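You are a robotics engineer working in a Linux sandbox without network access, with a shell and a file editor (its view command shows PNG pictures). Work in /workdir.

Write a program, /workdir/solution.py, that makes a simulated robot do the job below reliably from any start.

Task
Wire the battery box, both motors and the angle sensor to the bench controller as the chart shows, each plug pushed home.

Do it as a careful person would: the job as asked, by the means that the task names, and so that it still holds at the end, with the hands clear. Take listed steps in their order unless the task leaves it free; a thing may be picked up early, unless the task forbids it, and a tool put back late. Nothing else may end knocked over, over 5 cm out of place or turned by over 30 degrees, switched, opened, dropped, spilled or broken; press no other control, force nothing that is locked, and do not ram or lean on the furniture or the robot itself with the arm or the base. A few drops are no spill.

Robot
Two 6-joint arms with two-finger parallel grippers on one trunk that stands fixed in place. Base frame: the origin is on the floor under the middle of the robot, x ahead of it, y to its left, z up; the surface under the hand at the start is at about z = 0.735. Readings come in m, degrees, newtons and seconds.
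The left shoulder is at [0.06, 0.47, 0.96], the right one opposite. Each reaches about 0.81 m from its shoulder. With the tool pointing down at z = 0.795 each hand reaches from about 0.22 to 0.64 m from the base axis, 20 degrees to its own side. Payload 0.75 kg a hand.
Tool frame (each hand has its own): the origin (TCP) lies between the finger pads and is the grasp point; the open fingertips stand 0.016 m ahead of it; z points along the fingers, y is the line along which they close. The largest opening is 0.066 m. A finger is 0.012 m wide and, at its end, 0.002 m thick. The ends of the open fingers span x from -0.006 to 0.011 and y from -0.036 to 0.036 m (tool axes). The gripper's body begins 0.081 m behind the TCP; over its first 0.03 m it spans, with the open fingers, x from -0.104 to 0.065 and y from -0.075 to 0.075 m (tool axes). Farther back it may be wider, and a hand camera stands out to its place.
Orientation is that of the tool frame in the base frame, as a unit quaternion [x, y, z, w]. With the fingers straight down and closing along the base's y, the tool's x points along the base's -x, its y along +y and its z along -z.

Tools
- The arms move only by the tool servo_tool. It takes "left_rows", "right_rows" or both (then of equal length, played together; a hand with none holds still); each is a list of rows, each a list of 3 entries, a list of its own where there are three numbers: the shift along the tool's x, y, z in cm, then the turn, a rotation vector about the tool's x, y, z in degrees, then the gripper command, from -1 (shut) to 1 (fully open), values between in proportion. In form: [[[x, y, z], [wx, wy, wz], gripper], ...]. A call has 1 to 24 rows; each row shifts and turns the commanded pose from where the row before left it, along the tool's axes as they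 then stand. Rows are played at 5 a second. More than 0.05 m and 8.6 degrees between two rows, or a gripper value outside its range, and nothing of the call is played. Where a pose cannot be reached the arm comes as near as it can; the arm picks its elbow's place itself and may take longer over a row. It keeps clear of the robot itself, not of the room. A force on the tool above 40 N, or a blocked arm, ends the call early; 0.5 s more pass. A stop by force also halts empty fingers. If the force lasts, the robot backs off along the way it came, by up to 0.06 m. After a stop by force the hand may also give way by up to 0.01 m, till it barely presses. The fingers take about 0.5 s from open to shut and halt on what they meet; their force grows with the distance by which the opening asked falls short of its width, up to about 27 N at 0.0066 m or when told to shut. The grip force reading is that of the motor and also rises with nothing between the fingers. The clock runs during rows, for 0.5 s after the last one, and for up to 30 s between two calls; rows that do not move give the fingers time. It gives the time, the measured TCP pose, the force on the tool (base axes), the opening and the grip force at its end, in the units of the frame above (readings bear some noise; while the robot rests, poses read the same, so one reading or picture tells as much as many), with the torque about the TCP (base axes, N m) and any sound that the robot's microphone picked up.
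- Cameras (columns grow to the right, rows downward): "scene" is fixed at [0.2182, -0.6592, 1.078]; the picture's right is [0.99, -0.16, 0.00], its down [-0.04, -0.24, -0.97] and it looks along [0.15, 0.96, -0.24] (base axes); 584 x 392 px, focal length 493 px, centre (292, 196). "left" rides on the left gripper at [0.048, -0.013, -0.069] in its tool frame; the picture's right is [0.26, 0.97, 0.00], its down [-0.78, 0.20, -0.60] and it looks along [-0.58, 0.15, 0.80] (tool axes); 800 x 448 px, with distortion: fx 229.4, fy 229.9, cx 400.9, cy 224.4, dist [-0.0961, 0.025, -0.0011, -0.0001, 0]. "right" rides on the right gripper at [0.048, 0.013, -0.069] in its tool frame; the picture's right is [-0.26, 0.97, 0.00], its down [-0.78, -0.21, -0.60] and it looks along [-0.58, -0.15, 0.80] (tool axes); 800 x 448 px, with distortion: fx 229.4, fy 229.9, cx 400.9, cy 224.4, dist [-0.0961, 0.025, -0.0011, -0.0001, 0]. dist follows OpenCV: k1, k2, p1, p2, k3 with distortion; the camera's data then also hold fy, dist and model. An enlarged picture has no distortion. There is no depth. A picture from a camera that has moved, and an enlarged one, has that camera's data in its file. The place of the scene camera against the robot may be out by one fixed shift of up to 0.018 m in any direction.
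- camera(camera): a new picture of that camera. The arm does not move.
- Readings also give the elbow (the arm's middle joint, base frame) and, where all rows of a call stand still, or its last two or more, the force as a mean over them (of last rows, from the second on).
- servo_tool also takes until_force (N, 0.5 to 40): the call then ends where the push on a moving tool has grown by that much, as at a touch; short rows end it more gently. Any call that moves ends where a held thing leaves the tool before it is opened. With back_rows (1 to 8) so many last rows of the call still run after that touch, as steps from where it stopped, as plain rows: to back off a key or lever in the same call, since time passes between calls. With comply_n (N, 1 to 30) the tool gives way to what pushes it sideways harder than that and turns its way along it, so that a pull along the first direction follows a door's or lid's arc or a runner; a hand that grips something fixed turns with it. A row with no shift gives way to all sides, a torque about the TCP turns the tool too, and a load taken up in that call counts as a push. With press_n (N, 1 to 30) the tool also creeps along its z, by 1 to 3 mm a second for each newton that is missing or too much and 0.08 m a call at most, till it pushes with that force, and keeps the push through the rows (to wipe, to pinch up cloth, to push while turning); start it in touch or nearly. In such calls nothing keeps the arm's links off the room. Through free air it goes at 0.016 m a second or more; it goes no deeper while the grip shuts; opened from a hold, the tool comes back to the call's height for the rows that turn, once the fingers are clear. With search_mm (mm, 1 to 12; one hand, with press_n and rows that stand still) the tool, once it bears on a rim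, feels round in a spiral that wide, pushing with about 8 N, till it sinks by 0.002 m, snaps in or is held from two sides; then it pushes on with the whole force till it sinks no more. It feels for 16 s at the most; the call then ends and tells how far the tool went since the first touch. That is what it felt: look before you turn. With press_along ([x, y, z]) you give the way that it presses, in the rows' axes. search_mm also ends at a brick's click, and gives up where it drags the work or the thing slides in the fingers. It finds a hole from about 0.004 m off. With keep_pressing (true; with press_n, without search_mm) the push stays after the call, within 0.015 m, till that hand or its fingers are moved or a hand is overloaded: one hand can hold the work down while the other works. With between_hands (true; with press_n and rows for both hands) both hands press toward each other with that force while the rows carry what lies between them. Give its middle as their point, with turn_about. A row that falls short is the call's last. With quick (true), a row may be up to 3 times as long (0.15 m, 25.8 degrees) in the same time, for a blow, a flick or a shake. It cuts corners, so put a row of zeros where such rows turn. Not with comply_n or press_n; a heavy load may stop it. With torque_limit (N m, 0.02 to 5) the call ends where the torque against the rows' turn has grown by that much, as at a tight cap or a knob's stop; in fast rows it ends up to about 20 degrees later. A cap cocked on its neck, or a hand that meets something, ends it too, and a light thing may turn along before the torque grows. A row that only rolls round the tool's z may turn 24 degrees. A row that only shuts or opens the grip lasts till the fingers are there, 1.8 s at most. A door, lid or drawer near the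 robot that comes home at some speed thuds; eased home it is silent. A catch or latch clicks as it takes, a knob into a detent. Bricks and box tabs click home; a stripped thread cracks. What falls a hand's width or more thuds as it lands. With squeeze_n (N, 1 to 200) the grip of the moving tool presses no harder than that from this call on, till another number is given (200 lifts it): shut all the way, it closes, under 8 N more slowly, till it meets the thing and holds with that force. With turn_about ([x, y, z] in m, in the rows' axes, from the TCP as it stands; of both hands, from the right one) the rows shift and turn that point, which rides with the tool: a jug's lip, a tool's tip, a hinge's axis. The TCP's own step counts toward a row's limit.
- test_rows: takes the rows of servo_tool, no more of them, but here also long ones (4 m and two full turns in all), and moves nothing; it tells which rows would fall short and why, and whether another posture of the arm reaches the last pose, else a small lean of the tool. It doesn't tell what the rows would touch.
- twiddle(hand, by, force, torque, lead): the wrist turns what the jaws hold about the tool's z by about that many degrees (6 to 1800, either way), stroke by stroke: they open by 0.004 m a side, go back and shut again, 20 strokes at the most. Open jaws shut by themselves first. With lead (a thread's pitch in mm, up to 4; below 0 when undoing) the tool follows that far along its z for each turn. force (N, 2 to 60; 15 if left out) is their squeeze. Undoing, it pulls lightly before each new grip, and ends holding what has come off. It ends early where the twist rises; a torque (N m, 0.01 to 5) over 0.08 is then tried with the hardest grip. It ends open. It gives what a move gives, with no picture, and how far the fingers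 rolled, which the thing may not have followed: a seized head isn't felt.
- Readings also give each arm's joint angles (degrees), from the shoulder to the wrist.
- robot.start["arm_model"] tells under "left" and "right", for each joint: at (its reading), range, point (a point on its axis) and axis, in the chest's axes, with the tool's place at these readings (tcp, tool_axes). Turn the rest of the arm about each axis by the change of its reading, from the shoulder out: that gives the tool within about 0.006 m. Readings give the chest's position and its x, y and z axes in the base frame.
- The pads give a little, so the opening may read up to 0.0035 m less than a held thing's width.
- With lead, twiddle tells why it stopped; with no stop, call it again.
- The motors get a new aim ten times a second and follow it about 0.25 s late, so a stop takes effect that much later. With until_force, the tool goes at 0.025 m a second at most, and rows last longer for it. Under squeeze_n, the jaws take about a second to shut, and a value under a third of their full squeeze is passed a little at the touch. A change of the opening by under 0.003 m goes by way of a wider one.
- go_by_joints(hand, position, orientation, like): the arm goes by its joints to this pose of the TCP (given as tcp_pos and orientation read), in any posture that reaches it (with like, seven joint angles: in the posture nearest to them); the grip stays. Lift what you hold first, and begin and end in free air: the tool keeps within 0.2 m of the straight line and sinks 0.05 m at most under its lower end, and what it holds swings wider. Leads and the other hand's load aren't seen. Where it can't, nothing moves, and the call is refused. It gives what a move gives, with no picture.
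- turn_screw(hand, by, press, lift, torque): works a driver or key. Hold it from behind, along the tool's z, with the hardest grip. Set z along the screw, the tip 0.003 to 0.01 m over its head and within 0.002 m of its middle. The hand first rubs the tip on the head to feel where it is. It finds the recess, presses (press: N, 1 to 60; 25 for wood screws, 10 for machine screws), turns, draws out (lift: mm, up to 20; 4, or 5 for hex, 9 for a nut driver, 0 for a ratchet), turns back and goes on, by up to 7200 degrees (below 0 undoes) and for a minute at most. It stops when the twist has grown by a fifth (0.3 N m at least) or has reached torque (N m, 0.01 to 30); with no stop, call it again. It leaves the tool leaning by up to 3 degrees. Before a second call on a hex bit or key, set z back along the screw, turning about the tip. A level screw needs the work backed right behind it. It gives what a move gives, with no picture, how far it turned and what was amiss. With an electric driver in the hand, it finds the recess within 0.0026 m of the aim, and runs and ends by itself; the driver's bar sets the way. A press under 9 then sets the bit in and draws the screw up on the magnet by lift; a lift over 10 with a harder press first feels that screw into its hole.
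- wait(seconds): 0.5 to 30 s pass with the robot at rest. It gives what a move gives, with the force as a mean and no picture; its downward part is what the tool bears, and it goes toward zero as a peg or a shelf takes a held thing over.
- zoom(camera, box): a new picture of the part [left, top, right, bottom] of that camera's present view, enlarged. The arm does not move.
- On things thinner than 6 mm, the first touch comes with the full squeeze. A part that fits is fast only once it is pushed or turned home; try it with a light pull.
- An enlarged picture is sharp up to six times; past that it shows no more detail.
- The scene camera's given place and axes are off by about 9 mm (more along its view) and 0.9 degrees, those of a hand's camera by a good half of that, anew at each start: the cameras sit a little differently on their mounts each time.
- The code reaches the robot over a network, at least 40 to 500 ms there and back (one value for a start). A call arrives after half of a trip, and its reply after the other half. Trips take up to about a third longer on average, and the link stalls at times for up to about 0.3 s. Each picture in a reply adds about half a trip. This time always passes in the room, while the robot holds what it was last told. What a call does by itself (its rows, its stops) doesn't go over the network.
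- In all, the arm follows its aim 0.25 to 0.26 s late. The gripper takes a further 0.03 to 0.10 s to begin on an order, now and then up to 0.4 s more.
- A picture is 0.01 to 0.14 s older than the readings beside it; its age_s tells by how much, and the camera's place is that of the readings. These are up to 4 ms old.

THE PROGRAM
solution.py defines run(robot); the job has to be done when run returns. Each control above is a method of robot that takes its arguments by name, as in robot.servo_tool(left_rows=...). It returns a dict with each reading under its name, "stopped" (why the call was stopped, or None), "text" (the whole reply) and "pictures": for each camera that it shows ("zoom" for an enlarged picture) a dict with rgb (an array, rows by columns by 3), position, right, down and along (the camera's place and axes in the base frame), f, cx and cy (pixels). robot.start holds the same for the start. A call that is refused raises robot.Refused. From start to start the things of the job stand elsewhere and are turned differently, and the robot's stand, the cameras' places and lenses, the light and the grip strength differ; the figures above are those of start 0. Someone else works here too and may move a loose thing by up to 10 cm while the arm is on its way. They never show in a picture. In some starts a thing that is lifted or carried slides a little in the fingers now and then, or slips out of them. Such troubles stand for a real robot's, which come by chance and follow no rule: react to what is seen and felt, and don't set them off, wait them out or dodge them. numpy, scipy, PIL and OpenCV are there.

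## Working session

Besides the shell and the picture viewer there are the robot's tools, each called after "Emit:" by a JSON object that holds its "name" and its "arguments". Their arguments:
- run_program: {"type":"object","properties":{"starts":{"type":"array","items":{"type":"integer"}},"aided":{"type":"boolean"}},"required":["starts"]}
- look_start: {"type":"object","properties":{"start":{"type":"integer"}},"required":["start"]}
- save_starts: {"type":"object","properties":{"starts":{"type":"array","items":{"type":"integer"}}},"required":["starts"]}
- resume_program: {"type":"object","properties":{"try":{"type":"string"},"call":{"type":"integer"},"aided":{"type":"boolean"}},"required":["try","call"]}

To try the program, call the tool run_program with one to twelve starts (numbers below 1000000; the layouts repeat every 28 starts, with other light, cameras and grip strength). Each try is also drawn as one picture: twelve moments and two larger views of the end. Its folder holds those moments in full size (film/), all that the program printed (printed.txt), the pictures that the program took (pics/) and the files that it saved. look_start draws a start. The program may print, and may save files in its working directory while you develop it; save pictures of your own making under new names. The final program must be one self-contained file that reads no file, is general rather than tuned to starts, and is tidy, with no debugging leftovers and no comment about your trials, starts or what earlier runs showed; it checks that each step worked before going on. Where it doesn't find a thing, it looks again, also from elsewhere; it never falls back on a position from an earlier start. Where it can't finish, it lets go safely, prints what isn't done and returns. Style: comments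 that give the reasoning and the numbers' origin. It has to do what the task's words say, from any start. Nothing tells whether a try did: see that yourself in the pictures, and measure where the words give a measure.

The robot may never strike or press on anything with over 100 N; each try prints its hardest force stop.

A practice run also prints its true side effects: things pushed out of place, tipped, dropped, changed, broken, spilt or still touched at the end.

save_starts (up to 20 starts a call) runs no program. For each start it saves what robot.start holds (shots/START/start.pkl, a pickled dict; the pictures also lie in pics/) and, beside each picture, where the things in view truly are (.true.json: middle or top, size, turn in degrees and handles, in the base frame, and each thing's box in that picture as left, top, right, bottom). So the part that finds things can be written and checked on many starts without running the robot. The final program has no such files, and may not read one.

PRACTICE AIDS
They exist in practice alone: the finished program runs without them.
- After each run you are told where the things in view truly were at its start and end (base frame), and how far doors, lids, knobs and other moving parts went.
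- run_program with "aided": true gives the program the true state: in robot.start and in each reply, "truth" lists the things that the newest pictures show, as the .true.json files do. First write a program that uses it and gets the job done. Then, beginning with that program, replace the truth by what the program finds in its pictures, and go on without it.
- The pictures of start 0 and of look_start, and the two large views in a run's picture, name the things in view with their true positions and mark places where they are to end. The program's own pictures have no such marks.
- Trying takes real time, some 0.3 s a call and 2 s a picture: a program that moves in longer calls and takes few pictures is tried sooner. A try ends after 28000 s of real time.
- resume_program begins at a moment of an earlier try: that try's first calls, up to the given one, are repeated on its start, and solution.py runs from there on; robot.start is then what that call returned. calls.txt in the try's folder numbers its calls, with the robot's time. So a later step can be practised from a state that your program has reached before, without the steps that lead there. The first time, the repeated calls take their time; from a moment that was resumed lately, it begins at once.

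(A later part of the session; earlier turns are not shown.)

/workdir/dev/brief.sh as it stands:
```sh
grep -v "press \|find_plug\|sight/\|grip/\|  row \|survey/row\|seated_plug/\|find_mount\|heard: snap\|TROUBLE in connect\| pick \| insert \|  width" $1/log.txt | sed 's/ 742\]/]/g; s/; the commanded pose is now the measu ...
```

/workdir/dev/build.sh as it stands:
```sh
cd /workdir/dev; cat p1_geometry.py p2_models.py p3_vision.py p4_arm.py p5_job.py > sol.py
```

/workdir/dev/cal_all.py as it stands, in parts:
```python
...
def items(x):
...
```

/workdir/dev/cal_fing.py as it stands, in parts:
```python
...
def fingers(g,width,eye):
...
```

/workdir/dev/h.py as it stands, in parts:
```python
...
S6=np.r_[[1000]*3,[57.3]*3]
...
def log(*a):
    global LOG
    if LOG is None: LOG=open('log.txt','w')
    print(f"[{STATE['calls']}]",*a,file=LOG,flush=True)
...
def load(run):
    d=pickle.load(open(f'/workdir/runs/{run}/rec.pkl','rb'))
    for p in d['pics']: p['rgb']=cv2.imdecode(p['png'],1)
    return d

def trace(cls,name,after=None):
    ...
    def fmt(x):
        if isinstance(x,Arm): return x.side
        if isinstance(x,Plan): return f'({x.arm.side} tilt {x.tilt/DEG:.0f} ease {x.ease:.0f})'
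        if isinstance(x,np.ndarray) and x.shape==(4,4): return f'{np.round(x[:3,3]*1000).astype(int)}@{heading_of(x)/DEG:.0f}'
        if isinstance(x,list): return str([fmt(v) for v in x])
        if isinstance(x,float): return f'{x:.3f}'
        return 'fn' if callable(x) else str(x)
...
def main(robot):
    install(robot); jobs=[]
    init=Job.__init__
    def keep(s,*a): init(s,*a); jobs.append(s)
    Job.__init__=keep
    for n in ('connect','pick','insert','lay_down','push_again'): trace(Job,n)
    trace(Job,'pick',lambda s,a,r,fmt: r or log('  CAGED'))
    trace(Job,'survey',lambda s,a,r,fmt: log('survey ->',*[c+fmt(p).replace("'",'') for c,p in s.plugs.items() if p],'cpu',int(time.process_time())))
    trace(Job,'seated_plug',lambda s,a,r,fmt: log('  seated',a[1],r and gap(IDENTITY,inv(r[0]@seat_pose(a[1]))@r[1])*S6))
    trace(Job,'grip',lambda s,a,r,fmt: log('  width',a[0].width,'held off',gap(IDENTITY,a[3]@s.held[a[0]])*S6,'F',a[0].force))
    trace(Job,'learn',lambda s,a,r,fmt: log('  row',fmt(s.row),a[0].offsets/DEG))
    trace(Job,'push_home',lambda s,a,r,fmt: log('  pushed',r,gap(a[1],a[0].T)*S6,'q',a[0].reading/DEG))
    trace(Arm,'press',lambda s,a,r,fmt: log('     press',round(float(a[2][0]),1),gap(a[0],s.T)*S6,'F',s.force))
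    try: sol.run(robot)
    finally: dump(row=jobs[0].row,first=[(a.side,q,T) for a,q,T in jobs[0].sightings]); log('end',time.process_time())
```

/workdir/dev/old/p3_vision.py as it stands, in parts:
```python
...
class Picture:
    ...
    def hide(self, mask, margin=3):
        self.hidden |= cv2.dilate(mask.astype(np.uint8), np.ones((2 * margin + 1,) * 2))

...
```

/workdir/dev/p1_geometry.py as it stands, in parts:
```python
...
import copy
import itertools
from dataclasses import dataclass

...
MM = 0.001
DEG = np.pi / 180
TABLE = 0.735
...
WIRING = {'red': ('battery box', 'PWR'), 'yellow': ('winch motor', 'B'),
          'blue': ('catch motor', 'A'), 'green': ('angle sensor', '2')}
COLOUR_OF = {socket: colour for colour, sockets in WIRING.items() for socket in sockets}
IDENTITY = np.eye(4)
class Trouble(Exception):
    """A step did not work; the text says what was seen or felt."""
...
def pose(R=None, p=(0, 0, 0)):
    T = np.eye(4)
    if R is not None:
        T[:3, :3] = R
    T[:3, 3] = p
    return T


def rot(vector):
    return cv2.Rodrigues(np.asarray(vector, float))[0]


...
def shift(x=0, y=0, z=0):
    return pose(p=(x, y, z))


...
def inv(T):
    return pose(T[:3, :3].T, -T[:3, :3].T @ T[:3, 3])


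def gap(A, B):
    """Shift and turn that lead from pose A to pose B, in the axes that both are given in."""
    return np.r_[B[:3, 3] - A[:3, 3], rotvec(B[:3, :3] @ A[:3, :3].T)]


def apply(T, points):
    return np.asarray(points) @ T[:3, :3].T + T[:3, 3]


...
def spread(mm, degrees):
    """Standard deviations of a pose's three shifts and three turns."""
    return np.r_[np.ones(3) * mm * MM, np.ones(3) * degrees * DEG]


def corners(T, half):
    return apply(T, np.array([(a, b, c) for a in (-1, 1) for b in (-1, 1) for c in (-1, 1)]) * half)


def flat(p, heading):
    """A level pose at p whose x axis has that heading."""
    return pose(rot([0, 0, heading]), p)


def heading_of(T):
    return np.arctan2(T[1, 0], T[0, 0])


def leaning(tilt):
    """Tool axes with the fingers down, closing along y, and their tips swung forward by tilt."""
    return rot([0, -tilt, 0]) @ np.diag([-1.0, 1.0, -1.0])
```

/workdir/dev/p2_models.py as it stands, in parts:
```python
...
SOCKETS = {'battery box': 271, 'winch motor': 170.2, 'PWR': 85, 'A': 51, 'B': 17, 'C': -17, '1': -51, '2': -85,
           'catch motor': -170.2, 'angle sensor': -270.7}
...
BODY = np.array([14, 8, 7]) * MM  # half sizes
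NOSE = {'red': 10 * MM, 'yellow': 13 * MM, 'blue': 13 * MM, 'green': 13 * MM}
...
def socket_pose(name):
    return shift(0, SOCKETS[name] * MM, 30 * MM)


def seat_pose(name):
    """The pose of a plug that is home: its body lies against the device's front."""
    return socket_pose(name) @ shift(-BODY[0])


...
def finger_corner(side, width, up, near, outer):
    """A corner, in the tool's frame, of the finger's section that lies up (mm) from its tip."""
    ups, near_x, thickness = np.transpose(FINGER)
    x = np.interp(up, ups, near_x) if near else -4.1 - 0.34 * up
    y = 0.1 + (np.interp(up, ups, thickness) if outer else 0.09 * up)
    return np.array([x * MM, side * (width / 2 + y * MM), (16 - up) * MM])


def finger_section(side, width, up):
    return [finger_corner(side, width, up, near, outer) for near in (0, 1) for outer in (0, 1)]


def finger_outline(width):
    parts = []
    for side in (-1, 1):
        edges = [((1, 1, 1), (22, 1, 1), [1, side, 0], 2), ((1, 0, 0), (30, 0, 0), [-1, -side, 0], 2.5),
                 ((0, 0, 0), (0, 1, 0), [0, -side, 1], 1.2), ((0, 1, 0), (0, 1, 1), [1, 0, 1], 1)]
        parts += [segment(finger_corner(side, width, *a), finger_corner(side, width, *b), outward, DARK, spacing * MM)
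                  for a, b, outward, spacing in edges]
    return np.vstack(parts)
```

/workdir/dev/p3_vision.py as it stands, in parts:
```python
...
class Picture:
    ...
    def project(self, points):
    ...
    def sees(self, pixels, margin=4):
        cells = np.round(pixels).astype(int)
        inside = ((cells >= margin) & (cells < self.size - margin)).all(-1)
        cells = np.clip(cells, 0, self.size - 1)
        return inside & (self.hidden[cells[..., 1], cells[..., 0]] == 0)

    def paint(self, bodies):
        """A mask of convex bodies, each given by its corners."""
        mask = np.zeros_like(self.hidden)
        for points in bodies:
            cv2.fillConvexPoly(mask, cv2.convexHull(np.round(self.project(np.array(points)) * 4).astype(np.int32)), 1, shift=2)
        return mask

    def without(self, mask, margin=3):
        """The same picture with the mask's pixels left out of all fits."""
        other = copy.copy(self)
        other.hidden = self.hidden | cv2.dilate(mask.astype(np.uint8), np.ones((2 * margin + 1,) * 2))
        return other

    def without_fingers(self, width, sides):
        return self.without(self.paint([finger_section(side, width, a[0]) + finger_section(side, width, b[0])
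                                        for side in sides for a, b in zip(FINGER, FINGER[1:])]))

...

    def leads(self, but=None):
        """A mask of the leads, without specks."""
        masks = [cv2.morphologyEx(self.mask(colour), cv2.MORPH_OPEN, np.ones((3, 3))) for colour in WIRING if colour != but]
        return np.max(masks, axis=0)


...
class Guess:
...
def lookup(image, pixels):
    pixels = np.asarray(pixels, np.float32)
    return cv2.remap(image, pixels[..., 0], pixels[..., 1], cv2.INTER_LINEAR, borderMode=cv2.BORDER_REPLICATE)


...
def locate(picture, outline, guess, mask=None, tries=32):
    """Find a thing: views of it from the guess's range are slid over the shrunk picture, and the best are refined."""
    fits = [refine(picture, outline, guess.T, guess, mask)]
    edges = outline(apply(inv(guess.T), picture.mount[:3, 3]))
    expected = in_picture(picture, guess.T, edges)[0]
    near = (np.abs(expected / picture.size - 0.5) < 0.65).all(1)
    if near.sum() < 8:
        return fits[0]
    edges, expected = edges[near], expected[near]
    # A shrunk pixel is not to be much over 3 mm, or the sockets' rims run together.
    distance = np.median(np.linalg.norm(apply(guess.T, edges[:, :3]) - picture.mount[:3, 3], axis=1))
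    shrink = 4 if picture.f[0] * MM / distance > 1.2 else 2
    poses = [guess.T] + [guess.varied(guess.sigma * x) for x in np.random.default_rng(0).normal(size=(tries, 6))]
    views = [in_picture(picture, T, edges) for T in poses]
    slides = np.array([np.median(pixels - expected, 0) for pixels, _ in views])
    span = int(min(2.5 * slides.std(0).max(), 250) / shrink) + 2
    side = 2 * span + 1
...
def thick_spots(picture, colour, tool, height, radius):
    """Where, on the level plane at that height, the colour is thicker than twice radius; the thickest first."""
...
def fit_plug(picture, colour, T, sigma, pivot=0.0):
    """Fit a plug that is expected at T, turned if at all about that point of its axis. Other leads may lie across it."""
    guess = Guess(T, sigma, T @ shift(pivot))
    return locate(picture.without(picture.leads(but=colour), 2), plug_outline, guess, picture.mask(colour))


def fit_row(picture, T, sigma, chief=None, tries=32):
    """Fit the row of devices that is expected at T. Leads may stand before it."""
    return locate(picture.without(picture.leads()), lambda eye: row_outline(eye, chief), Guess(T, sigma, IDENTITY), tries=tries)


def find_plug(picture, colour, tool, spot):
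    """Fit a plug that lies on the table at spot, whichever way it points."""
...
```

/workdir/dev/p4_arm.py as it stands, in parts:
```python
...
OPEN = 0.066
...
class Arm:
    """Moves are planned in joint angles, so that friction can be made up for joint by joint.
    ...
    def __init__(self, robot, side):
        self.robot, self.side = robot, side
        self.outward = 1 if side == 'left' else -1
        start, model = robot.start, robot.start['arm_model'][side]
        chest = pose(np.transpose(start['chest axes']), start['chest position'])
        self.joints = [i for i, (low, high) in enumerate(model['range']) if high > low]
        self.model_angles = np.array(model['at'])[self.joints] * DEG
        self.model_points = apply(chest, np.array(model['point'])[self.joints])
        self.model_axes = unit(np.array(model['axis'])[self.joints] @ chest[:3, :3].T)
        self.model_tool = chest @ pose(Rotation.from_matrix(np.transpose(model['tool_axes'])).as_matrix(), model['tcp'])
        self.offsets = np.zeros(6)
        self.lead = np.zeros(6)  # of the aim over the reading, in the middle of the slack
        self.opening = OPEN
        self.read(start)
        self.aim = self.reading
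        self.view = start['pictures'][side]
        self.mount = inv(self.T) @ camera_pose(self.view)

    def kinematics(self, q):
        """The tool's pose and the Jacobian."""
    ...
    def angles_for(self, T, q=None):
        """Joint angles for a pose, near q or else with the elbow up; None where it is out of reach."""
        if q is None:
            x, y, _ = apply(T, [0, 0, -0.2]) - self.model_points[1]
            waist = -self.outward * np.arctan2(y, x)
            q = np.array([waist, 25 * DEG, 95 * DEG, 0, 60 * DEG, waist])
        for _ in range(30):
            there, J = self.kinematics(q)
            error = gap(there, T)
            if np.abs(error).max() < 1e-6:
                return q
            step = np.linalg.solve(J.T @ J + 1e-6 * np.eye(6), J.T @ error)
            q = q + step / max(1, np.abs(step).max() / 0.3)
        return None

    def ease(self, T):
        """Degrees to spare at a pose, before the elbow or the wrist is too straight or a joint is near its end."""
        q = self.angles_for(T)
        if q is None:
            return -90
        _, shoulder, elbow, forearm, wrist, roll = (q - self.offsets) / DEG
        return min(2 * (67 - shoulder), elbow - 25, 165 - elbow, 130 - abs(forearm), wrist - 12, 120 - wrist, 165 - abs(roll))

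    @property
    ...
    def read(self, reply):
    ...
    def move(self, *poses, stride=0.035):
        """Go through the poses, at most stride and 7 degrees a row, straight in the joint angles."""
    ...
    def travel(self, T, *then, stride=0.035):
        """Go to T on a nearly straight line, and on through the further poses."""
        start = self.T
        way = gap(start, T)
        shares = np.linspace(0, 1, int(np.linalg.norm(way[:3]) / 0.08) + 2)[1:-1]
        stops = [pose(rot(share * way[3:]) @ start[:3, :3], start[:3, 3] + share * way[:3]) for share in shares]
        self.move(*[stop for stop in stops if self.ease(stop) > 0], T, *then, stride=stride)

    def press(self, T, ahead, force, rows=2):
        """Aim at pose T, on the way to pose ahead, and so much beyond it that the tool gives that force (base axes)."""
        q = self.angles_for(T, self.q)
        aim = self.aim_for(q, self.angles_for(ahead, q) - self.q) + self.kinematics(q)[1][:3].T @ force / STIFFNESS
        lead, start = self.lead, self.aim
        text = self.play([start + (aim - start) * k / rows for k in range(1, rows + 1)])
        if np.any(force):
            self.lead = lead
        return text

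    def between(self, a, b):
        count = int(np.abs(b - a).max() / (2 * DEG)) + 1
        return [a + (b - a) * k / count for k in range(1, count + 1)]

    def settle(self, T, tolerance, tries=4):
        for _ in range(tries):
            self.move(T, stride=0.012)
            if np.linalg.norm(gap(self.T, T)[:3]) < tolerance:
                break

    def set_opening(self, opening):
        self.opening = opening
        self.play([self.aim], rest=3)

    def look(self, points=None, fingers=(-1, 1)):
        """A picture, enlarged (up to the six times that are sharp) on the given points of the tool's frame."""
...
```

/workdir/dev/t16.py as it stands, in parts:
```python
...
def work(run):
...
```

View /workdir/view/m.jpg

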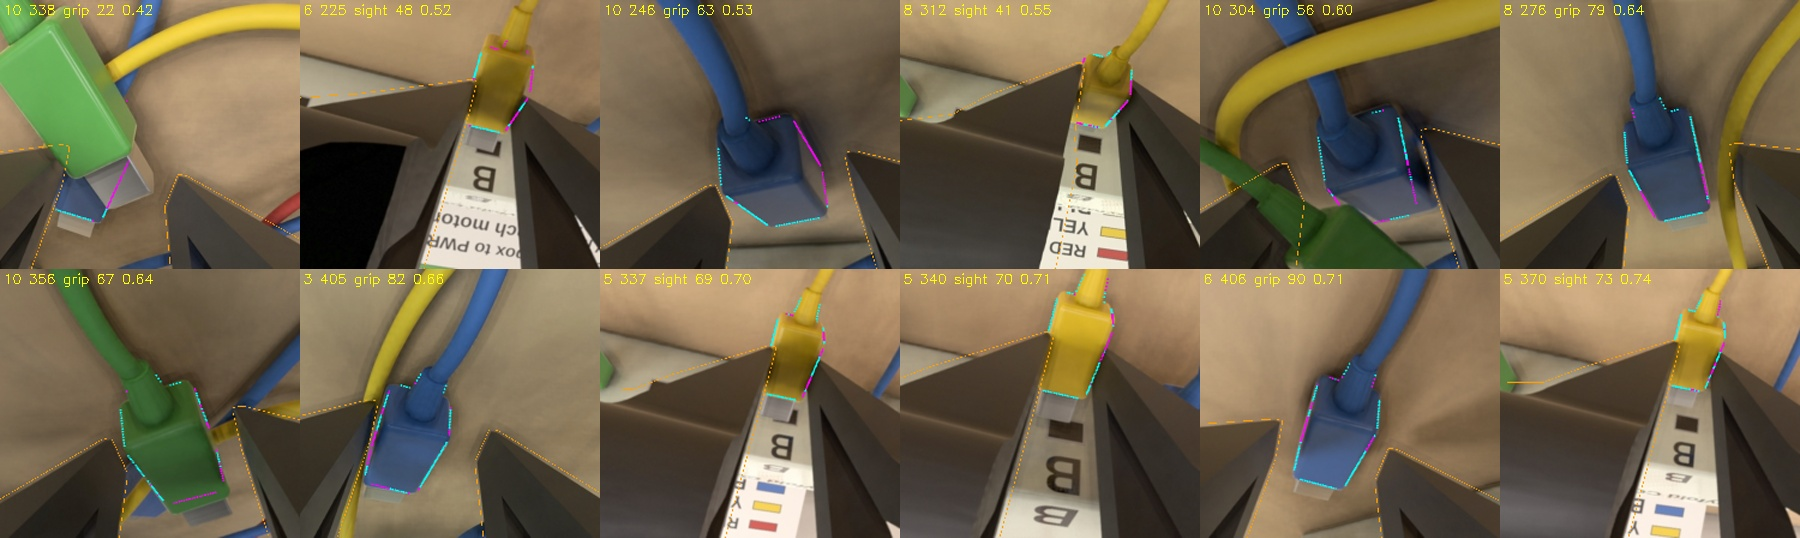

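```bash
cd /workdir/dev; python - <<'EOF'
def sub(f,a,b):
    s=open(f).read(); assert s.count(a)==1,(f,a,s.count(a)); open(f,'w').write(s.replace(a,b))
f='p4_arm.py'
sub(f,"""        self.offsets = np.zeros(6)
""","""        shoulder, elbow, wrist = self.model_points[[1, 2, 4]]
        self.reach = np.linalg.norm(elbow - shoulder) + np.linalg.norm(wrist - elbow)
        self.offsets = np.zeros(6)
""")
sub(f,"""            x, y, _ = apply(T, [0, 0, -0.2]) - self.model_points[1]
""","""            x, y, z = apply(T, [0, 0, -0.2]) - self.model_points[1]  # from the shoulder to the wrist
            if np.linalg.norm([x, y, z]) > self.reach:
                return None
""")
sub(f,'''        """Degrees to spare at a pose, before the elbow or the wrist is too straight or a joint is near its end."""
''','''        """Degrees to spare before the elbow or the wrist is too straight or a joint is near its end, and
        millimetres before the back of the gripper comes down on the robot's stand: the least of these."""
''')
sub(f,"""        return min(2 * (67 - shoulder), elbow - 25, 165 - elbow, 130 - abs(forearm), wrist - 12, 120 - wrist, 165 - abs(roll))
""","""        x, _, z = apply(T, [0.065, 0, -0.081])
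        return min(2 * (67 - shoulder), elbow - 25, 165 - elbow, 130 - abs(forearm), wrist - 12, 120 - wrist, 165 - abs(roll),
                   max(x - 0.18, z - TABLE - 0.06) / MM)
""")
sub(f,"""        text = self.play([start + (aim - start) * k / rows for k in range(1, rows + 1)])
""","""        text = self.play(self.between(start, aim, rows))
""")
sub(f,"""        lead, start = self.lead, self.aim
        text = self.play(self.between(start, aim, rows))
""","""        lead = self.lead
        text = self.play(self.between(self.aim, aim, rows))
""")
sub(f,"""    def between(self, a, b):
        count = int(np.abs(b - a).max() / (2 * DEG)) + 1
""","""    def between(self, a, b, least=1):
        count = max(least, int(np.abs(b - a).max() / (2 * DEG)) + 1)
""")
sub(f,"""        for _ in range(tries):
            self.move(T, stride=0.012)
""",'''        """Go to T, and make up for what is still missing. Friction alone reads as up to 5 N from below."""
        for _ in range(tries):
            lead = self.lead
            self.move(T, stride=0.012)
            if self.force[2] > 10 and self.T[2, 3] > T[2, 3] + 2 * MM:
                self.lead = lead
                raise Trouble(f'the {self.side} hand has come down on something')
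''')
f='p3_vision.py'
sub(f,'''    def leads(self, but=None):''','''    def shows(self, colour, points):
        """Which of these points lie, give or take a pixel, on that colour."""
        mask = cv2.dilate(cv2.morphologyEx(self.mask(colour), cv2.MORPH_OPEN, np.ones((2, 2))), np.ones((3, 3)))
        pixels = self.project(points)
        return self.sees(pixels) & (lookup(mask, pixels[None])[0] > 0.5)

    def covered(self, colour, T):
        """The share of a plug's body at T that other leads hide."""
        body = (self.paint([corners(T, BODY - MM)]) > 0) & (self.hidden == 0)
        return self.leads(but=colour)[body].sum() / max(1, body.sum())

    def leads(self, but=None):''')
EOF
cat > p5_job.py <<'EOF'
# ---------------------------------------------------------------- the job

# A plug lies level on the table and goes level into its socket, so the tool's tilt is chosen once for both.
# Under 8 degrees the fingers would meet the device's front; over 40 the camera would meet the leads.
TILTS = np.arange(8, 41, 4) * DEG
ENOUGH_EASE = 6
PICK_OPENING = 0.030  # 7 mm on each side of the plug
RELEASE_OPENING = 0.025  # clears a neighbour 34 mm away
HELD_WIDTH = (0.0138, 0.0168)  # a plug is 16 mm wide, and the pads give by about 1 mm

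# Places to look from: x, y to the arm's side, height over the table, tilt, turn toward the middle. From the first,
# the camera sees its whole half of the table past the fingertips, and the other arm is free to work.
LOOKOUTS = [(0.22, 0.22, 0.36, 22, 15), (0.3, 0.2, 0.3, 14, 10), (0.25, 0.3, 0.3, 14, 15), (0.34, 0.17, 0.34, 8, 0)]

# The map of the table: cells of 4 mm over all that a lead can reach. One picture does not show a cable's height;
# one that hangs from a socket may be anywhere up to 30 mm, so the map has a layer for each of three heights.
CELLS = np.stack(np.meshgrid(np.arange(0.19, 0.58, 0.004), np.arange(-0.62, 0.66, 0.004), TABLE), -1).reshape(-1, 3)
LAYERS = np.array([4, 17, 29]) * MM


def grasp_pose(tilt):
    """The tool's pose in a plug's frame. The fingertips stay 5 mm over the table, so as not to pinch a cable."""
    R = leaning(tilt)
    tip = np.array([-7 + tilt / DEG / 10, 0, -2]) * MM
    return pose(R, tip - R @ finger_corner(0, 0, 0, True, False))


def between_fingers(T):
    """A plug's pose in the tool's frame once the fingers have centred it and turned it flat to their pads."""
    return pose(rot([0, np.arctan2(-T[2, 0], T[0, 0]), 0]), T[:3, 3] * [1, 0, 1])


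def on_table(T):
    return flat((*T[:2, 3], TABLE + BODY[2]), heading_of(T))


def partner(socket):
    return next(other for other in WIRING[COLOUR_OF[socket]] if other != socket)


def distance(A, B):
    return np.linalg.norm(A[:3, 3] - B[:3, 3])


@dataclass
class Plan:
    ease: float
    arm: Arm
    tilt: float


class Job:
    def __init__(self, robot):
        self.arms = [Arm(robot, 'right'), Arm(robot, 'left')]
        self.row = None
        self.sightings = []  # of the row: arm, joint readings, the row's pose in the tool's frame
        self.home = set()  # sockets that have their plug
        self.flush = set()  # sockets whose plug has been seen to be home since a lead was last handled
        self.held = {}  # for an arm that holds a plug, its pose in the tool's frame
        self.plugs = {}  # for each colour, the poses of the loose plugs from right to left
        self.cables = {}  # for each colour and layer, the cells of the map that the lead takes up
        self.tries = []  # socket and plug's pose of each try to connect them

    # ---- getting one's bearings

    def go_to_lookout(self, arm, number=0):
        x, y, height, tilt, turn = LOOKOUTS[number % len(LOOKOUTS)]
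        T = pose(rot([0, 0, -arm.outward * turn * DEG]) @ leaning(tilt * DEG), (x, arm.outward * y, TABLE + height))
        if distance(arm.T, T) > 0.025:
            if arm.T[2, 3] < TABLE + 0.12:
                arm.travel(shift(-0.03 * (arm.T[0, 3] > 0.3), 0, 0.05) @ arm.T)
            arm.opening = OPEN
            arm.travel(T)

    def find_mount(self, arm):
        """The camera sits some millimetres off its given place: find it from the dark fingers over the light table."""
        for x, y in ((0.25, 0.2), (0.22, 0.26), (0.3, 0.15), (0.2, 0.16)):
            arm.travel(pose(leaning(0), (x, arm.outward * y, TABLE + 0.2)))
            edges = finger_outline(arm.width)
            picture = arm.look(np.r_[edges[:, :3], corners(shift(z=0.016), [0.02, 0.04, 0])], fingers=())
            fit = locate(picture, lambda eye: edges, Guess(IDENTITY, spread(4, 0.3), IDENTITY), tries=48)
            if fit.share > 0.8:
                arm.mount = inv(fit.T) @ arm.mount
                return
        raise Trouble(f'the {arm.side} camera does not make out the fingers')

    def find_row(self, arm):
        """Find the devices, from where they were seen before or from the purple sensor at their end."""
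        for number in range(len(LOOKOUTS)):
            self.go_to_lookout(arm, number)
            picture = arm.look(corners(inv(arm.T) @ shift(0.52, arm.outward * 0.15, TABLE), [0.1, 0.33, 0.03]))
            guesses = [] if self.row is None else [self.row]
            for x, y, _ in thick_spots(picture, 'purple', arm.T, TABLE + 0.035, 8 * MM)[:3]:
                guesses.append(shift(x - 0.015, y - SOCKETS['angle sensor'] * MM, TABLE))
            for guess in guesses:
                fit = fit_row(picture, inv(arm.T) @ guess, spread(12, 3.5), tries=72)
                if fit.count > 150 and fit.share > 0.75:
                    self.learn(arm, fit.T)
                    return
        raise Trouble(f'the {arm.side} camera does not find the devices')

    def learn(self, arm, seen):
        """Fit the row's place on the table and the offsets of all joints to every sighting so far."""
        self.sightings.append((arm, arm.reading, seen))
        start = arm.T @ seen if self.row is None else self.row

        def unpack(x):
            return flat((x[0], x[1], TABLE), x[2]), dict(zip(self.arms, x[3:].reshape(2, 6)))

        def misses(x):
            # Play in the joints leaves about 2 mm and 0.6 degrees that no offset explains.
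            row, offsets = unpack(x)
            seen = [gap(a.kinematics(q + offsets[a])[0], row @ inv(T)) / spread(2, 0.6) for a, q, T in self.sightings]
            return np.concatenate(seen + [x[3:] / (1.5 * DEG)])

        x = least_squares(misses, np.r_[start[:2, 3], heading_of(start), np.zeros(12)], loss='soft_l1').x
        self.row, offsets = unpack(x)
        for a in self.arms:
            a.offsets = offsets[a]

    def seat(self, socket):
        return self.row @ seat_pose(socket)

    def open_sockets(self, colour):
        return sorted(set(WIRING[colour]) - self.home, key=SOCKETS.get)

    def room(self, T):
        """How far a pose lies before the devices' fronts."""
        return -apply(inv(self.row), T[:3, 3])[0]

    # ---- finding the leads

    def spots(self, picture, colour, tool):
        """Where a picture shows something as thick as a plug on the table before the devices."""
        seats = [corners(inv(tool) @ self.seat(socket), BODY + 6 * MM) for socket in WIRING[colour]]
        spots = thick_spots(picture.without(picture.paint(seats)), colour, tool, TABLE + BODY[2], 4.5 * MM)
        # Other parts, some of them red, lie from half a metre to the left of the controller on.
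        return [spot for spot in spots if (np.abs(apply(inv(self.row), spot)[:2] + [0.2, 0]) < [0.2, 0.5]).all()]

    def plug_near(self, picture, colour, tool, place, reach, least_share=0.6):
        """The pose of the plug that a picture shows near a place, or None."""
        for spot in sorted(self.spots(picture, colour, tool), key=lambda spot: np.linalg.norm(spot - place))[:2]:
            if np.linalg.norm(spot - place) < reach:
                fit = find_plug(picture, colour, tool, spot)
                if fit.share > least_share and fit.count > 75 * least_share:
                    return tool @ fit.T
        return None

    def overview(self, arm, lookout):
        """A picture of the arm's half of the table, and the tool's pose, which the devices tell more truly than the joints."""
        self.go_to_lookout(arm, lookout)
        far = arm.outward * (self.row[1, 3] + arm.outward * 0.44)
        picture = arm.look(corners(inv(arm.T) @ shift(0.4, arm.outward * (far - 0.03) / 2, TABLE), [0.16, (far + 0.03) / 2, 0]))
        for sigma, tries in ((spread(6, 1.5), 32), (spread(12, 3), 72)):
            fit = fit_row(picture, inv(arm.T) @ self.row, sigma, tries=tries)
            if fit.count > 80 and fit.share > 0.8:
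                return arm, picture, self.row @ inv(fit.T)
        return arm, picture, arm.T

    def survey(self, lookout):
        """Map the leads and find their loose plugs. From the further lookouts a poorer likeness will do."""
        views = [self.overview(arm, lookout) for arm in self.arms]
        for colour in WIRING:
            self.cables[colour] = np.zeros((len(LAYERS), len(CELLS)), bool)
            for arm, picture, tool in views:
                for layer, height in zip(self.cables[colour], LAYERS if self.home & set(WIRING[colour]) else LAYERS[:1]):
                    layer |= picture.shows(colour, apply(inv(tool) @ shift(z=height), CELLS)) & (CELLS[:, 1] * arm.outward > -0.02)
            plugs = []
            spots = [(spot, arm, tool) for arm, picture, tool in views for spot in self.spots(picture, colour, tool)[:4]]
            for spot, arm, tool in sorted(spots, key=lambda s: s[0][1] * s[1].outward < 0):
                if len(plugs) < len(self.open_sockets(colour)) and all(np.linalg.norm(spot - plug[:3, 3]) > 0.022 for plug in plugs):
                    picture = arm.look(corners(inv(tool) @ shift(*spot), [0.035, 0.035, 0.01]))
                    plug = self.plug_near(picture, colour, tool, spot, 0.02, 0.6 if lookout < 2 else 0.4)
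                    if plug is not None and all(distance(plug, other) > 0.014 for other in plugs):
                        plugs.append(on_table(plug))
            self.plugs[colour] = sorted(plugs, key=lambda plug: plug[1, 3])
        for arm in self.arms:
            self.go_to_lookout(arm)

    def clutter(self, place, half, colours):
        """The share of a patch of table that these leads take up."""
        patch = (np.abs(apply(inv(place), CELLS)[:, :2]) < half).all(1)
        return sum(self.cables[colour][:, patch].any(0).sum() for colour in colours) / max(1, patch.sum())

    def cable_path(self, colour, plug):
        """Poses along a plug's cable, 10 mm apart and heading toward the plug. Under other leads it is taken to run straight."""
        cells, path = CELLS[self.cables[colour][0]], [plug @ shift(-0.02)]
        for _ in range(10):
            x, y, _ = apply(inv(path[-1]), cells).T
            behind = (np.abs(np.hypot(x, y) - 0.016) < 0.006) & (np.abs(y) < -0.8 * x)
            turn = np.arctan2(-y[behind].mean(), -x[behind].mean()) if behind.any() else 0
            path.append(path[-1] @ flat((0, 0, 0), turn) @ shift(-0.01))
        return path

    # ---- choosing plug, hand and tilt

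    def tries_at(self, plug):
        return sum(distance(plug, place) < 0.02 for _, place in self.tries)

    def hindrance(self, plug, socket):
        """What speaks against putting this plug into this socket now rather than later."""
        colour = COLOUR_OF[socket]
        inward = np.sign(SOCKETS[partner(socket)] - SOCKETS[socket])
        cost = 0.8 * (partner(socket) not in self.home)  # a lead that is begun is best finished
        for other_colour, others in self.plugs.items():
            for other in others:
                if other is not plug:
                    # The cable will hang from the socket in a bow 0.17 m deep, and bar the way to plugs under it.
                    x, y, _ = apply(inv(self.row @ socket_pose(socket)), other[:3, 3])
                    if x > -0.16 and abs(y - inward * 2.2 * x * x) < 0.028:
                        cost += 1 if x < -0.08 else 2
                    if other_colour == colour and y * inward < 0:
                        cost += 0.7  # the lead would be laid across itself
        movable = [other for other in WIRING if other != colour and self.plugs[other]]
        cost += min(1.5, 10 * self.clutter(plug, [0.016, 0.014], movable))
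        return cost + 0.7 * self.tries_at(plug) + 0.2 * sum(socket == tried for tried, _ in self.tries)

    def clearance(self, T, opening):
        """The distance from the fingers to the devices' fronts."""
        points = apply(inv(self.row) @ T, finger_points(opening))
        return -np.max(points[:, 0], where=points[:, 2] < 0.058, initial=-1)

    def ease(self, arm, plug, tilt):
        """How easily a hand holds a plug at that pose, and lifts it from there, with its fingers clear of the devices."""
        T = plug @ grasp_pose(tilt)
        if self.clearance(T, RELEASE_OPENING) < 1.5 * MM:
            return -90
        return min(arm.ease(T), arm.ease(shift(-0.015, 0, 0.05) @ T))

    def plan(self, *places):
        """The best hand and tilt to hold a plug at each of these poses; a moderate tilt sees the most."""
        best, best_value = Plan(-90, self.arms[0], TILTS[0]), -np.inf
        for tilt, arm in itertools.product(sorted(TILTS, key=lambda tilt: abs(tilt - 20 * DEG)), self.arms):
            ease, cost = np.inf, 0.25 * abs(tilt / DEG - 20)
            for place in places:
                if min(ease, 20) - cost > best_value:
                    ease = min(ease, self.ease(arm, place, tilt))
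            if min(ease, 20) - cost > best_value:
                best, best_value = Plan(ease, arm, tilt), min(ease, 20) - cost
        return best

    def spare(self, plugs, socket):
        """By how much the ease of taking a plug from any of these poses straight to its socket exceeds what will do."""
        seat = self.seat(socket)
        return min(self.plan(seat, plug).ease for plug in plugs) - min(ENOUGH_EASE, self.plan(seat).ease - 1)

    def free_place(self, plug, socket, suits):
        """A bare place nearby for a plug. Suits tells how well a place does otherwise: not at all at 0, fully at 10."""
        others = [colour for colour in WIRING if colour != COLOUR_OF[socket]]
        # The bent cable turns a plug away from its other end by 30 degrees or so: it is laid down that way.
        heading = 30 * DEG * np.sign(SOCKETS[socket] - SOCKETS[partner(socket)])
        places = [flat((x, y, TABLE + BODY[2]), heading) for x in np.arange(self.row[0, 3] - 0.1, 0.26, -0.025)
                  for y in plug[1, 3] + np.arange(-0.3, 0.31, 0.02)]
        if partner(socket) in self.home:
            places = [place for place in places if distance(place, self.seat(partner(socket))) < 0.3]  # of a lead 0.42 m long
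        costs = [60 * self.clutter(place, [0.035, 0.025], others) + 30 * distance(plug, place) for place in places]
        best, best_value = None, -np.inf
        for cost, place in sorted(zip(costs, places), key=lambda pair: pair[0]):
            if 10 - cost < best_value:
                break
            value = min(suits(place), 10)
            if value > 0 and value - cost > best_value:
                best, best_value = place, value - cost
        if best is None:
            raise Trouble(f'there is no place to lay the {COLOUR_OF[socket]} plug down')
        return best

    # ---- handling a plug

    def hover(self, arm, colour, plug, tilt):
        """Bring the open hand over a plug. Gives the plug's pose as seen from there, and whether a lead lies across it."""
        arm.opening = PICK_OPENING
        arm.travel(shift(-0.02, 0, 0.09) @ plug @ grasp_pose(tilt), shift(z=0.045) @ plug @ grasp_pose(tilt))
        picture = arm.look(corners(inv(arm.T) @ shift(*plug[:3, 3]), [0.035, 0.035, 0.01]))
        seen = self.plug_near(picture, colour, arm.T, plug[:3, 3], 0.035)
        if seen is None or abs(gap(plug, seen)[5]) > 25 * DEG:
            raise Trouble(f'the {colour} plug does not lie where it was seen')
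        return seen, picture.covered(colour, inv(arm.T) @ seen) > 0.08

    def grip(self, arm, colour, plug, grasp):
        """Lower the open fingers around a plug, take a last look, and shut them."""
        arm.settle(shift(z=0.02) @ plug @ grasp, 2.5 * MM, 3)
        arm.settle(shift(z=0.003) @ plug @ grasp, 2 * MM, 2)
        seen = inv(arm.T) @ plug
        fit = fit_plug(arm.look(corners(seen, [0.028, 0.014, 0.01])), colour, seen, spread(1.5, 1.5))
        if fit.share < 0.5 or fit.count < 35:
            raise Trouble(f'the {colour} plug is not seen between the fingers')
        plug = arm.T @ fit.T
        arm.settle(plug @ grasp, 1.3 * MM, 3)
        held = between_fingers(inv(arm.T) @ plug)
        arm.set_opening(0)
        if not HELD_WIDTH[0] < arm.width < HELD_WIDTH[1]:
            raise Trouble(f'the fingers shut to {arm.width / MM:.1f} mm, which is not the width of the {colour} plug')
        self.held[arm] = held

    def lift(self, arm, colour):
        """Lift the held plug off the table. Tells whether it has come up alone."""
        plug = arm.T @ self.held[arm]
        # Lifted from under a seated plug it would lever that out, so there it is first drawn back over the table.
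        if self.room(plug) < 0.1 and any(abs(self.seat(socket)[1, 3] - plug[1, 3]) < 0.04 for socket in self.home):
            arm.move(shift(self.room(plug) - 0.1, 0, 0.004) @ arm.T, stride=0.012)
        arm.move(shift(-0.015, 0, 0.05) @ arm.T, stride=0.02)
        return arm.look(corners(self.held[arm], BODY + 10 * MM)).covered(colour, self.held[arm]) < 0.04

    def lay_down(self, arm, place):
        T = place @ inv(self.held[arm])
        arm.travel(shift(z=0.045) @ T, stride=0.025)
        arm.move(shift(z=0.012) @ T, stride=0.015)
        arm.move(T, stride=0.008)
        self.let_go(arm)

    def let_go(self, arm):
        self.held.pop(arm, None)
        arm.set_opening(max(RELEASE_OPENING, arm.width + 5 * MM))
        arm.move(shift(z=0.02) @ arm.T @ shift(z=-0.03), stride=0.015)

    def tug(self, plug, socket):
        """Draw a plug that the fingers cannot get at into the open by its cable."""
        colour = COLOUR_OF[socket]
        others = [other for other in WIRING if other != colour]
        options = [(0.02 + 0.01 * k, spot, self.plan(spot)) for k, spot in enumerate(self.cable_path(colour, plug))
                   if k > 1 and self.room(spot) > 0.04 and self.clutter(spot, [0.008, 0.008], [colour]) > 0.15]
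        options = [option for option in options if option[2].ease > 0]
        if not options:
            raise Trouble(f'the {colour} cable cannot be got at')
        length, spot, plan = min(options, key=lambda o: o[0] + self.clutter(o[1], [0.014, 0.022], others) + 0.03 * self.tries_at(o[1]))
        self.tries.append((None, spot))
        arm, grasp = plan.arm, grasp_pose(plan.tilt)

        def suits(place):
            # A cable can only pull: the hand has to end farther from where the plug lies than it began.
            end = place @ shift(-length)
            return self.ease(arm, end, plan.tilt) if 0.04 < distance(plug, end) - length < 0.12 and self.room(end) < 0.33 else 0

        end = self.free_place(plug, socket, suits) @ shift(-length)
        arm.opening = RELEASE_OPENING
        arm.travel(shift(z=0.09) @ spot @ grasp, shift(z=0.035) @ spot @ grasp)
        patch = np.stack(np.meshgrid(np.arange(-14, 7), np.arange(-18, 19), -4.5), -1).reshape(-1, 3) * MM
        points = apply(inv(arm.T) @ spot, patch)
        cable = patch[arm.look(points).shows(colour, points)]
        if len(cable) < 40:
            raise Trouble(f'the {colour} cable does not lie where it was seen')
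        slope, offset = np.polyfit(cable[:, 0], cable[:, 1], 1)
        spot = spot @ flat((0, offset, 0), np.clip(slope, -0.5, 0.5))
        arm.settle(shift(z=0.012) @ spot @ grasp, 2.5 * MM, 3)
        # The cable is under 5 mm thick, so the tips go down to the table, and lower if they find nothing.
        for depth in np.array([4, 6, 8]) * MM:
            arm.move(shift(z=-depth) @ spot @ grasp, stride=0.008)
            arm.set_opening(0)
            if arm.width > 1.5 * MM:
                break
            arm.set_opening(RELEASE_OPENING)
        if not 1.5 * MM < arm.width < 6.5 * MM:
            raise Trouble(f'the fingers shut to {arm.width / MM:.1f} mm, which is not the width of the {colour} cable')
        arm.move(shift(z=0.008) @ spot @ grasp, shift(z=0.008) @ end @ grasp, end @ grasp, stride=0.012)
        self.let_go(arm)

    def sight(self, arm, socket, row, sigma, half, tolerance):
        """Fit both the held plug, which may have slid, and the socket before it. Gives the row in the tool's frame."""
        colour, seen, held = COLOUR_OF[socket], inv(arm.T) @ row, self.held[arm]
        near, plug = np.sign(arm.mount[1, 3]), None
        # Where the fingers hide too much near the socket, the devices farther along the row help to fix its place.
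        for half in (half, 0.18):
            picture = arm.look(np.r_[corners(seen @ socket_pose(socket), [0, half, 0.025]), corners(held, BODY)], fingers=[near])
            plug = plug or fit_plug(picture, colour, held, spread(np.array([2, 0.4, 2]), np.array([0.8, 4, 0.8])))
            if plug.count < 35:
                raise Trouble(f'the {colour} plug is not seen in the fingers')
            self.held[arm] = plug.T
            nose = NOSE[colour] / 2
            picture = picture.without(picture.paint([corners(plug.T, BODY), corners(plug.T @ shift(BODY[0] + nose), [nose, 0.006, 0.004])]))
            fit = fit_row(picture.without_fingers(arm.width, [-near]), seen, sigma, socket)
            if fit.share > 0.6 and fit.count > 40 and doubt(picture, fit, socket_pose(socket)[:3, 3])[1:].max() < tolerance:
                return fit.T
        return None

    def insert(self, arm, socket):
        row, colour = self.row, COLOUR_OF[socket]
        nose = NOSE[colour]

        def tool(depth, y=0.0, z=0.0):
            """The tool's pose that puts the tip of the plug's nose at that place in the socket's frame."""
            return row @ seat_pose(socket) @ shift(depth - nose, y, z) @ inv(self.held[arm])

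        def tip():
            return apply(inv(row @ socket_pose(socket)) @ arm.T @ self.held[arm], [BODY[0] + nose, 0, 0])

        # The camera sits to one side and sees the socket through the gap between the fingers only from that side.
        aside = np.clip(arm.mount[1, 3], -0.018, 0.018)
        arm.travel(tool(-0.045, 0.8 * aside, 0.035), stride=0.025)
        for y, z in ((0.8 * aside, 0.004), (1.3 * aside, -0.004), (0.3 * aside, 0.012)):
            arm.move(tool(-0.035, y, z), stride=0.015)
            seen = self.sight(arm, socket, row, spread(6, 2.5), 0.12, MM)
            if seen is not None:
                break
        else:
            raise Trouble(f'socket {socket} is not seen')
        self.learn(arm, seen)
        row = arm.T @ seen

        # The nose's chamfer finds the socket from 2.5 mm off. Height is the least sure, so further tries vary it.
        lifts = itertools.cycle(np.array([0, 0, 1.5, -1.5]) * MM)
        for number in range(6):
            if arm.ease(tool(nose)) < -8 or self.clearance(self.row @ inv(row) @ tool(nose), 2 * BODY[1]) < 0:
                raise Trouble(f'the {colour} plug has slid too far in the fingers')
            stand = (-0.013, 0.4 * aside, -0.002)
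            arm.settle(tool(*stand), 2 * MM, 2)
            seen = self.sight(arm, socket, row, spread(2, 1), 0.05, (0.6 + 0.15 * number) * MM)
            if seen is None:
                continue
            row = arm.T @ seen
            if (np.abs(gap(arm.T, tool(*stand))) > spread(6, 5)).any():
                continue
            forward, lift = row[:3, 0], next(lifts)
            for depth in np.array([-11, -8, -5, -2]) * MM:
                arm.press(tool(depth, z=lift), tool(depth + 2 * MM, z=lift), 0 * forward, rows=1)
            if np.linalg.norm(tip()[1:] - [0, lift]) < 2 * MM:
                for depth, force in ((3 * MM, 2), (6 * MM, 4), (7 * MM, 5)):
                    if tip()[0] < 4 * MM:
                        arm.press(tool(depth, z=lift), tool(depth + 2 * MM, z=lift), force * forward)
                if tip()[0] > 3 * MM and self.push_home(arm, socket, tool(nose), forward):
                    return
            arm.move(tool(-0.008, *tip()[1:]), stride=0.005)
        raise Trouble(f'the {colour} plug does not go into socket {socket}')

    def push_home(self, arm, socket, T, forward, forces=(5, 8, 11, 14, 17)):
        """Push ever harder till the plug snaps in, at about 8 N, try it with a light pull, and let go if it holds."""
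        self.home.add(socket)
        beyond = shift(*(2 * MM * forward)) @ T
        for force in forces:
            if 'snap' in arm.press(T, beyond, force * forward):
                break
        arm.press(T, beyond, 8 * forward)
        depth = (arm.T[:3, 3] - T[:3, 3]) @ forward
        arm.press(T, T, -4 * forward)
        arm.press(T, T, 1e-3 * forward)
        if depth > -2.5 * MM and (arm.T[:3, 3] - T[:3, 3]) @ forward > depth - 2 * MM:
            self.let_go(arm)
            return True
        self.home.remove(socket)
        return False

    def retire(self, arm):
        """Let go safely of whatever is held and go back up to the lookout."""
        for _ in range(4):
            try:
                plug = arm.T @ self.held[arm] if arm in self.held and arm.width > BODY[1] else None
                if plug is not None and all(distance(plug, self.seat(socket)) > 0.015 for socket in self.home):
                    arm.move(shift(min(0, self.room(plug) - 0.1)) @ arm.T, stride=0.01)
                    self.lay_down(arm, on_table(arm.T @ self.held[arm]))
                elif arm.opening == 0 or arm.T[2, 3] < TABLE + 0.06:
                    self.let_go(arm)
                self.go_to_lookout(arm)
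                return
            except Trouble as trouble:
                print(f'While drawing back, {trouble}.')
                self.held.pop(arm, None)

    # ---- checking the work

    def seated_plug(self, arm, socket, tilt):
        """Look closely at a socket. Gives the poses of the row and of the plug in the socket, or None."""
        grasp = self.seat(socket) @ grasp_pose(tilt)
        for x, y in ((-0.005, 0), (-0.025, 0.012)):
            arm.travel(shift(x, y, 0.045) @ grasp)
            picture = arm.look(corners(inv(arm.T) @ self.seat(socket), [0.03, 0.09, 0.03]))
            row = fit_row(picture, inv(arm.T) @ self.row, spread(6, 2.5))
            play = spread(np.array([4, 0.4, 0.4]), np.array([2, 3, 3]))
            plug = fit_plug(picture, COLOUR_OF[socket], row.T @ seat_pose(socket), play, pivot=BODY[0])
            if min(row.share, plug.share) > 0.6 and min(row.count, plug.count) > 45:
                return arm.T @ row.T, arm.T @ plug.T
        return None

    def check(self, socket):
        """See whether a socket has its plug, and push that again if it stands out. The fits are good to half a millimetre."""
        plan = self.plan(self.seat(socket))
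        arm, grasp = plan.arm, grasp_pose(plan.tilt)
        for other in self.arms:
            if other is not arm:
                self.go_to_lookout(other)
        if distance(arm.T, self.seat(socket)) > 0.25:
            arm.travel(shift(-0.02, 0, 0.09) @ self.seat(socket) @ grasp)
        for last in (False, False, True):
            seen = self.seated_plug(arm, socket, plan.tilt)
            if seen is None:
                self.home.discard(socket)
                return
            self.home.add(socket)
            row, plug = seen
            if (inv(row @ socket_pose(socket)) @ plug @ shift(BODY[0]))[0, 3] > -1.2 * MM:
                self.flush.add(socket)
                return
            if not last:
                arm.set_opening(RELEASE_OPENING)
                self.grip(arm, COLOUR_OF[socket], plug, grasp)
                if not self.push_home(arm, socket, row @ seat_pose(socket) @ inv(self.held[arm]), row[:3, 0], (5, 8, 11, 14)):
                    raise Trouble(f'the plug does not stay in socket {socket}')
                arm.set_opening(OPEN)

    # ---- the whole

    def connect(self, plug, socket):
        """Put a plug into its socket, or else bring it where that can be done next."""
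        colour, place, tried = COLOUR_OF[socket], None, self.tries_at(plug)
        self.tries.append((socket, plug))
        self.flush.clear()
        if self.spare([plug], socket) < 0:
            def suits(place):
                ease = self.plan(place, plug).ease
                turned = [place @ flat((0, 0, 0), turn) for turn in (-15 * DEG, 15 * DEG)]
                return min(ease, ENOUGH_EASE + self.spare(turned, socket)) if ease > 0 else 0

            try:
                place = self.free_place(plug, socket, suits if self.plan(plug).ease > 0 else lambda place: 0)
            except Trouble:
                return self.tug(plug, socket)
        if tried % 3 == 2:
            return self.tug(plug, socket)
        plan = self.plan(self.seat(socket) if place is None else place, plug)
        arm = plan.arm
        seen, covered = self.hover(arm, colour, plug, plan.tilt)
        if covered and tried % 3 == 0:
            self.go_to_lookout(arm)
            return self.tug(on_table(seen), socket)
        self.grip(arm, colour, seen, grasp_pose(plan.tilt))
        if not self.lift(arm, colour):
            # Another cable lies between the fingers. It springs back when the plug is set down beside it;
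            # farther off, or farther from the devices, it would pull on its own plugs.
            here = on_table(arm.T @ self.held[arm])
            place = self.free_place(here, socket, lambda place: self.ease(arm, place, plan.tilt)
                                    if 0.035 < distance(here, place) < 0.075 and self.room(place) < max(0.11, self.room(here)) else 0)
        if place is None:
            self.insert(arm, socket)
        else:
            self.lay_down(arm, place)

    def next_plug(self):
        """The loose plug that is best taken next, and its socket; the left end of a lead goes to the left socket."""
        options = []
        for colour, plugs in self.plugs.items():
            sockets = self.open_sockets(colour)
            options += zip(plugs, sockets) if len(plugs) == len(sockets) else itertools.product(plugs, sockets)
        return min(options, default=None, key=lambda option: self.hindrance(*option) + distance(option[0], self.seat(option[1]))
                   + 0.3 * (self.spare(option[:1], option[1]) < 0))

    def wire(self):
        """Connect one plug a round; when no loose one is left, look at each socket. Ends when rounds bring nothing more."""
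        for arm in sorted(self.arms, key=lambda arm: -arm.outward * arm.T[1, 3]):
            self.find_mount(arm)
        for arm in self.arms:
            self.find_row(arm)
        lookout, most, patience = 0, 0, 12
        while len(self.flush) < len(COLOUR_OF) and patience:
            try:
                option = None
                if len(self.home) < len(COLOUR_OF):
                    self.survey(lookout)
                    option = self.next_plug()
                if option is None:
                    for socket in sorted(set(COLOUR_OF) - self.flush, key=SOCKETS.get):
                        self.check(socket)
                    lookout += 1
                else:
                    self.connect(*option)
                    lookout = 0
            except Trouble as trouble:
                print(f'Trying again: {trouble}.')
                lookout += 1
            for arm in self.arms:
                self.retire(arm)
            most, patience = (len(self.home), 12) if len(self.home) > most else (most, patience - 1)


def run(robot):
    job = Job(robot)
    try:
        job.wire()
    except Trouble as trouble:
        print(f'Giving up: {trouble}.')
    for socket, colour in COLOUR_OF.items():
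        if socket not in job.flush:
            state = 'is in, but was not seen to be home' if socket in job.home else 'is not in'
            print(f'Not done: the {colour} plug for socket {socket} {state}.')
    if len(job.flush) == len(COLOUR_OF):
        print('All eight plugs are home.')
EOF
python - <<'EOF'
def sub(f,a,b):
    s=open(f).read(); assert s.count(a)==1,(f,a,s.count(a)); open(f,'w').write(s.replace(a,b))
sub('p2_models.py','''def finger_outline(width):''','''@functools.cache
def finger_points(width):
    return np.array([point for side in (-1, 1) for up in range(0, 70, 4) for point in finger_section(side, width, up)])


def finger_outline(width):''')
sub('p1_geometry.py','import itertools\n','import functools\nimport itertools\n')
f='h.py'
s=open(f).read()
a=s.index("    for n in ('connect','pick'"); b=s.index("    try: sol.run(robot)")
s=s[:a]+'''    for n in ('connect','hover','insert','lay_down','tug','check'): trace(Job,n)
    trace(Job,'hover',lambda s,a,r,fmt: r[1] and log('  COVERED'))
    trace(Job,'lift',lambda s,a,r,fmt: r or log('  CAGED'))
    trace(Job,'free_place',lambda s,a,r,fmt: log('  place',fmt(r)))
    trace(Job,'cable_path',lambda s,a,r,fmt: log('  path',fmt(r[::2]).replace("'",'')))
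    trace(Job,'let_go',lambda s,a,r,fmt: None)
    trace(Job,'survey',lambda s,a,r,fmt: log('survey ->',*[c+fmt(p).replace("'",'') for c,p in s.plugs.items() if p],'cpu',int(time.process_time())))
    trace(Job,'seated_plug',lambda s,a,r,fmt: log('  seated',a[1],r and gap(IDENTITY,inv(r[0]@socket_pose(a[1]))@r[1]@shift(BODY[0]))*S6))
    trace(Job,'grip',lambda s,a,r,fmt: log('  width',a[0].width,'held off',gap(IDENTITY,a[3]@s.held[a[0]])*S6,'F',a[0].force))
    trace(Job,'learn',lambda s,a,r,fmt: log('  row',fmt(s.row),a[0].offsets/DEG))
    trace(Job,'push_home',lambda s,a,r,fmt: log('  pushed',r))
    trace(Arm,'press',lambda s,a,r,fmt: log('     press',round(float(a[2][0]),1),gap(a[0],s.T)*S6,'F',s.force))
    trace(Arm,'set_opening',lambda s,a,r,fmt: a[0] or log('     press shut',s.width,fmt(s.T),'F',s.force))
    doubt0=sol.doubt
    def doubt(*a):
        r=doubt0(*a); log('  sight/doubt',(r*1e4).round()); return r
    sol.doubt=doubt
'''+s[b:]
s=s.replace("""        return f
    sol.locate=locate""","""        if REC: REC[-1].setdefault('fits',[]).append((who,guess.T,guess.sigma,f.T,f.count,len(f.good)))
        return f
    sol.locate=locate""")
open(f,'w').write(s)
open('brief.sh','w').write('''grep -v "press \\|find_plug\\|sight/\\|grip/\\|  row \\|overview/row\\|seated_plug/\\|find_mount\\|find_row\\|heard: snap\\|TROUBLE in connect\\| hover \\| insert \\|  width\\| check \\|pushed True" $1/log.txt | sed 's/ 742\\]/]/g; s/; the commanded pose is now the measured one//g; s/\\[.stopped in row.*//' | cut -c1-${2:-170}\n''')
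EOF
sh build.sh; python --version; python - <<'EOF'
import h,pickle,time
from h import *
class R: pass
r=R(); r.start=pickle.load(open('/workdir/shots/2/start.pkl','rb')); j=Job(r); j.row=flat((0.483,0.065,TABLE),0)
a=j.arms[0]; print(a.model_points*1000,a.reach)
t=time.time()
for s in COLOUR_OF:
    p=j.plan(j.seat(s)); print(s,p.arm.side,round(p.tilt/DEG),round(p.ease),end='; ')
print(time.time()-t)
EOF
```

```text
Python 3.13.15
[[  60.3 -470.   912. ]
 [  60.3 -470.   960. ]
 [ 115.3 -375.7 1245.7]
 [ 214.7 -204.8 1276.4]
 [ 264.3 -119.4 1291.7]
 [ 262.8 -121.2 1187. ]] 0.6058714928009309
battery box left 8 24; PWR left 20 26; winch motor left 16 21; B left 20 35; catch motor right 20 32; A left 20 30; angle sensor right 20 20; 2 right 20 22; 0.056484222412109375
```

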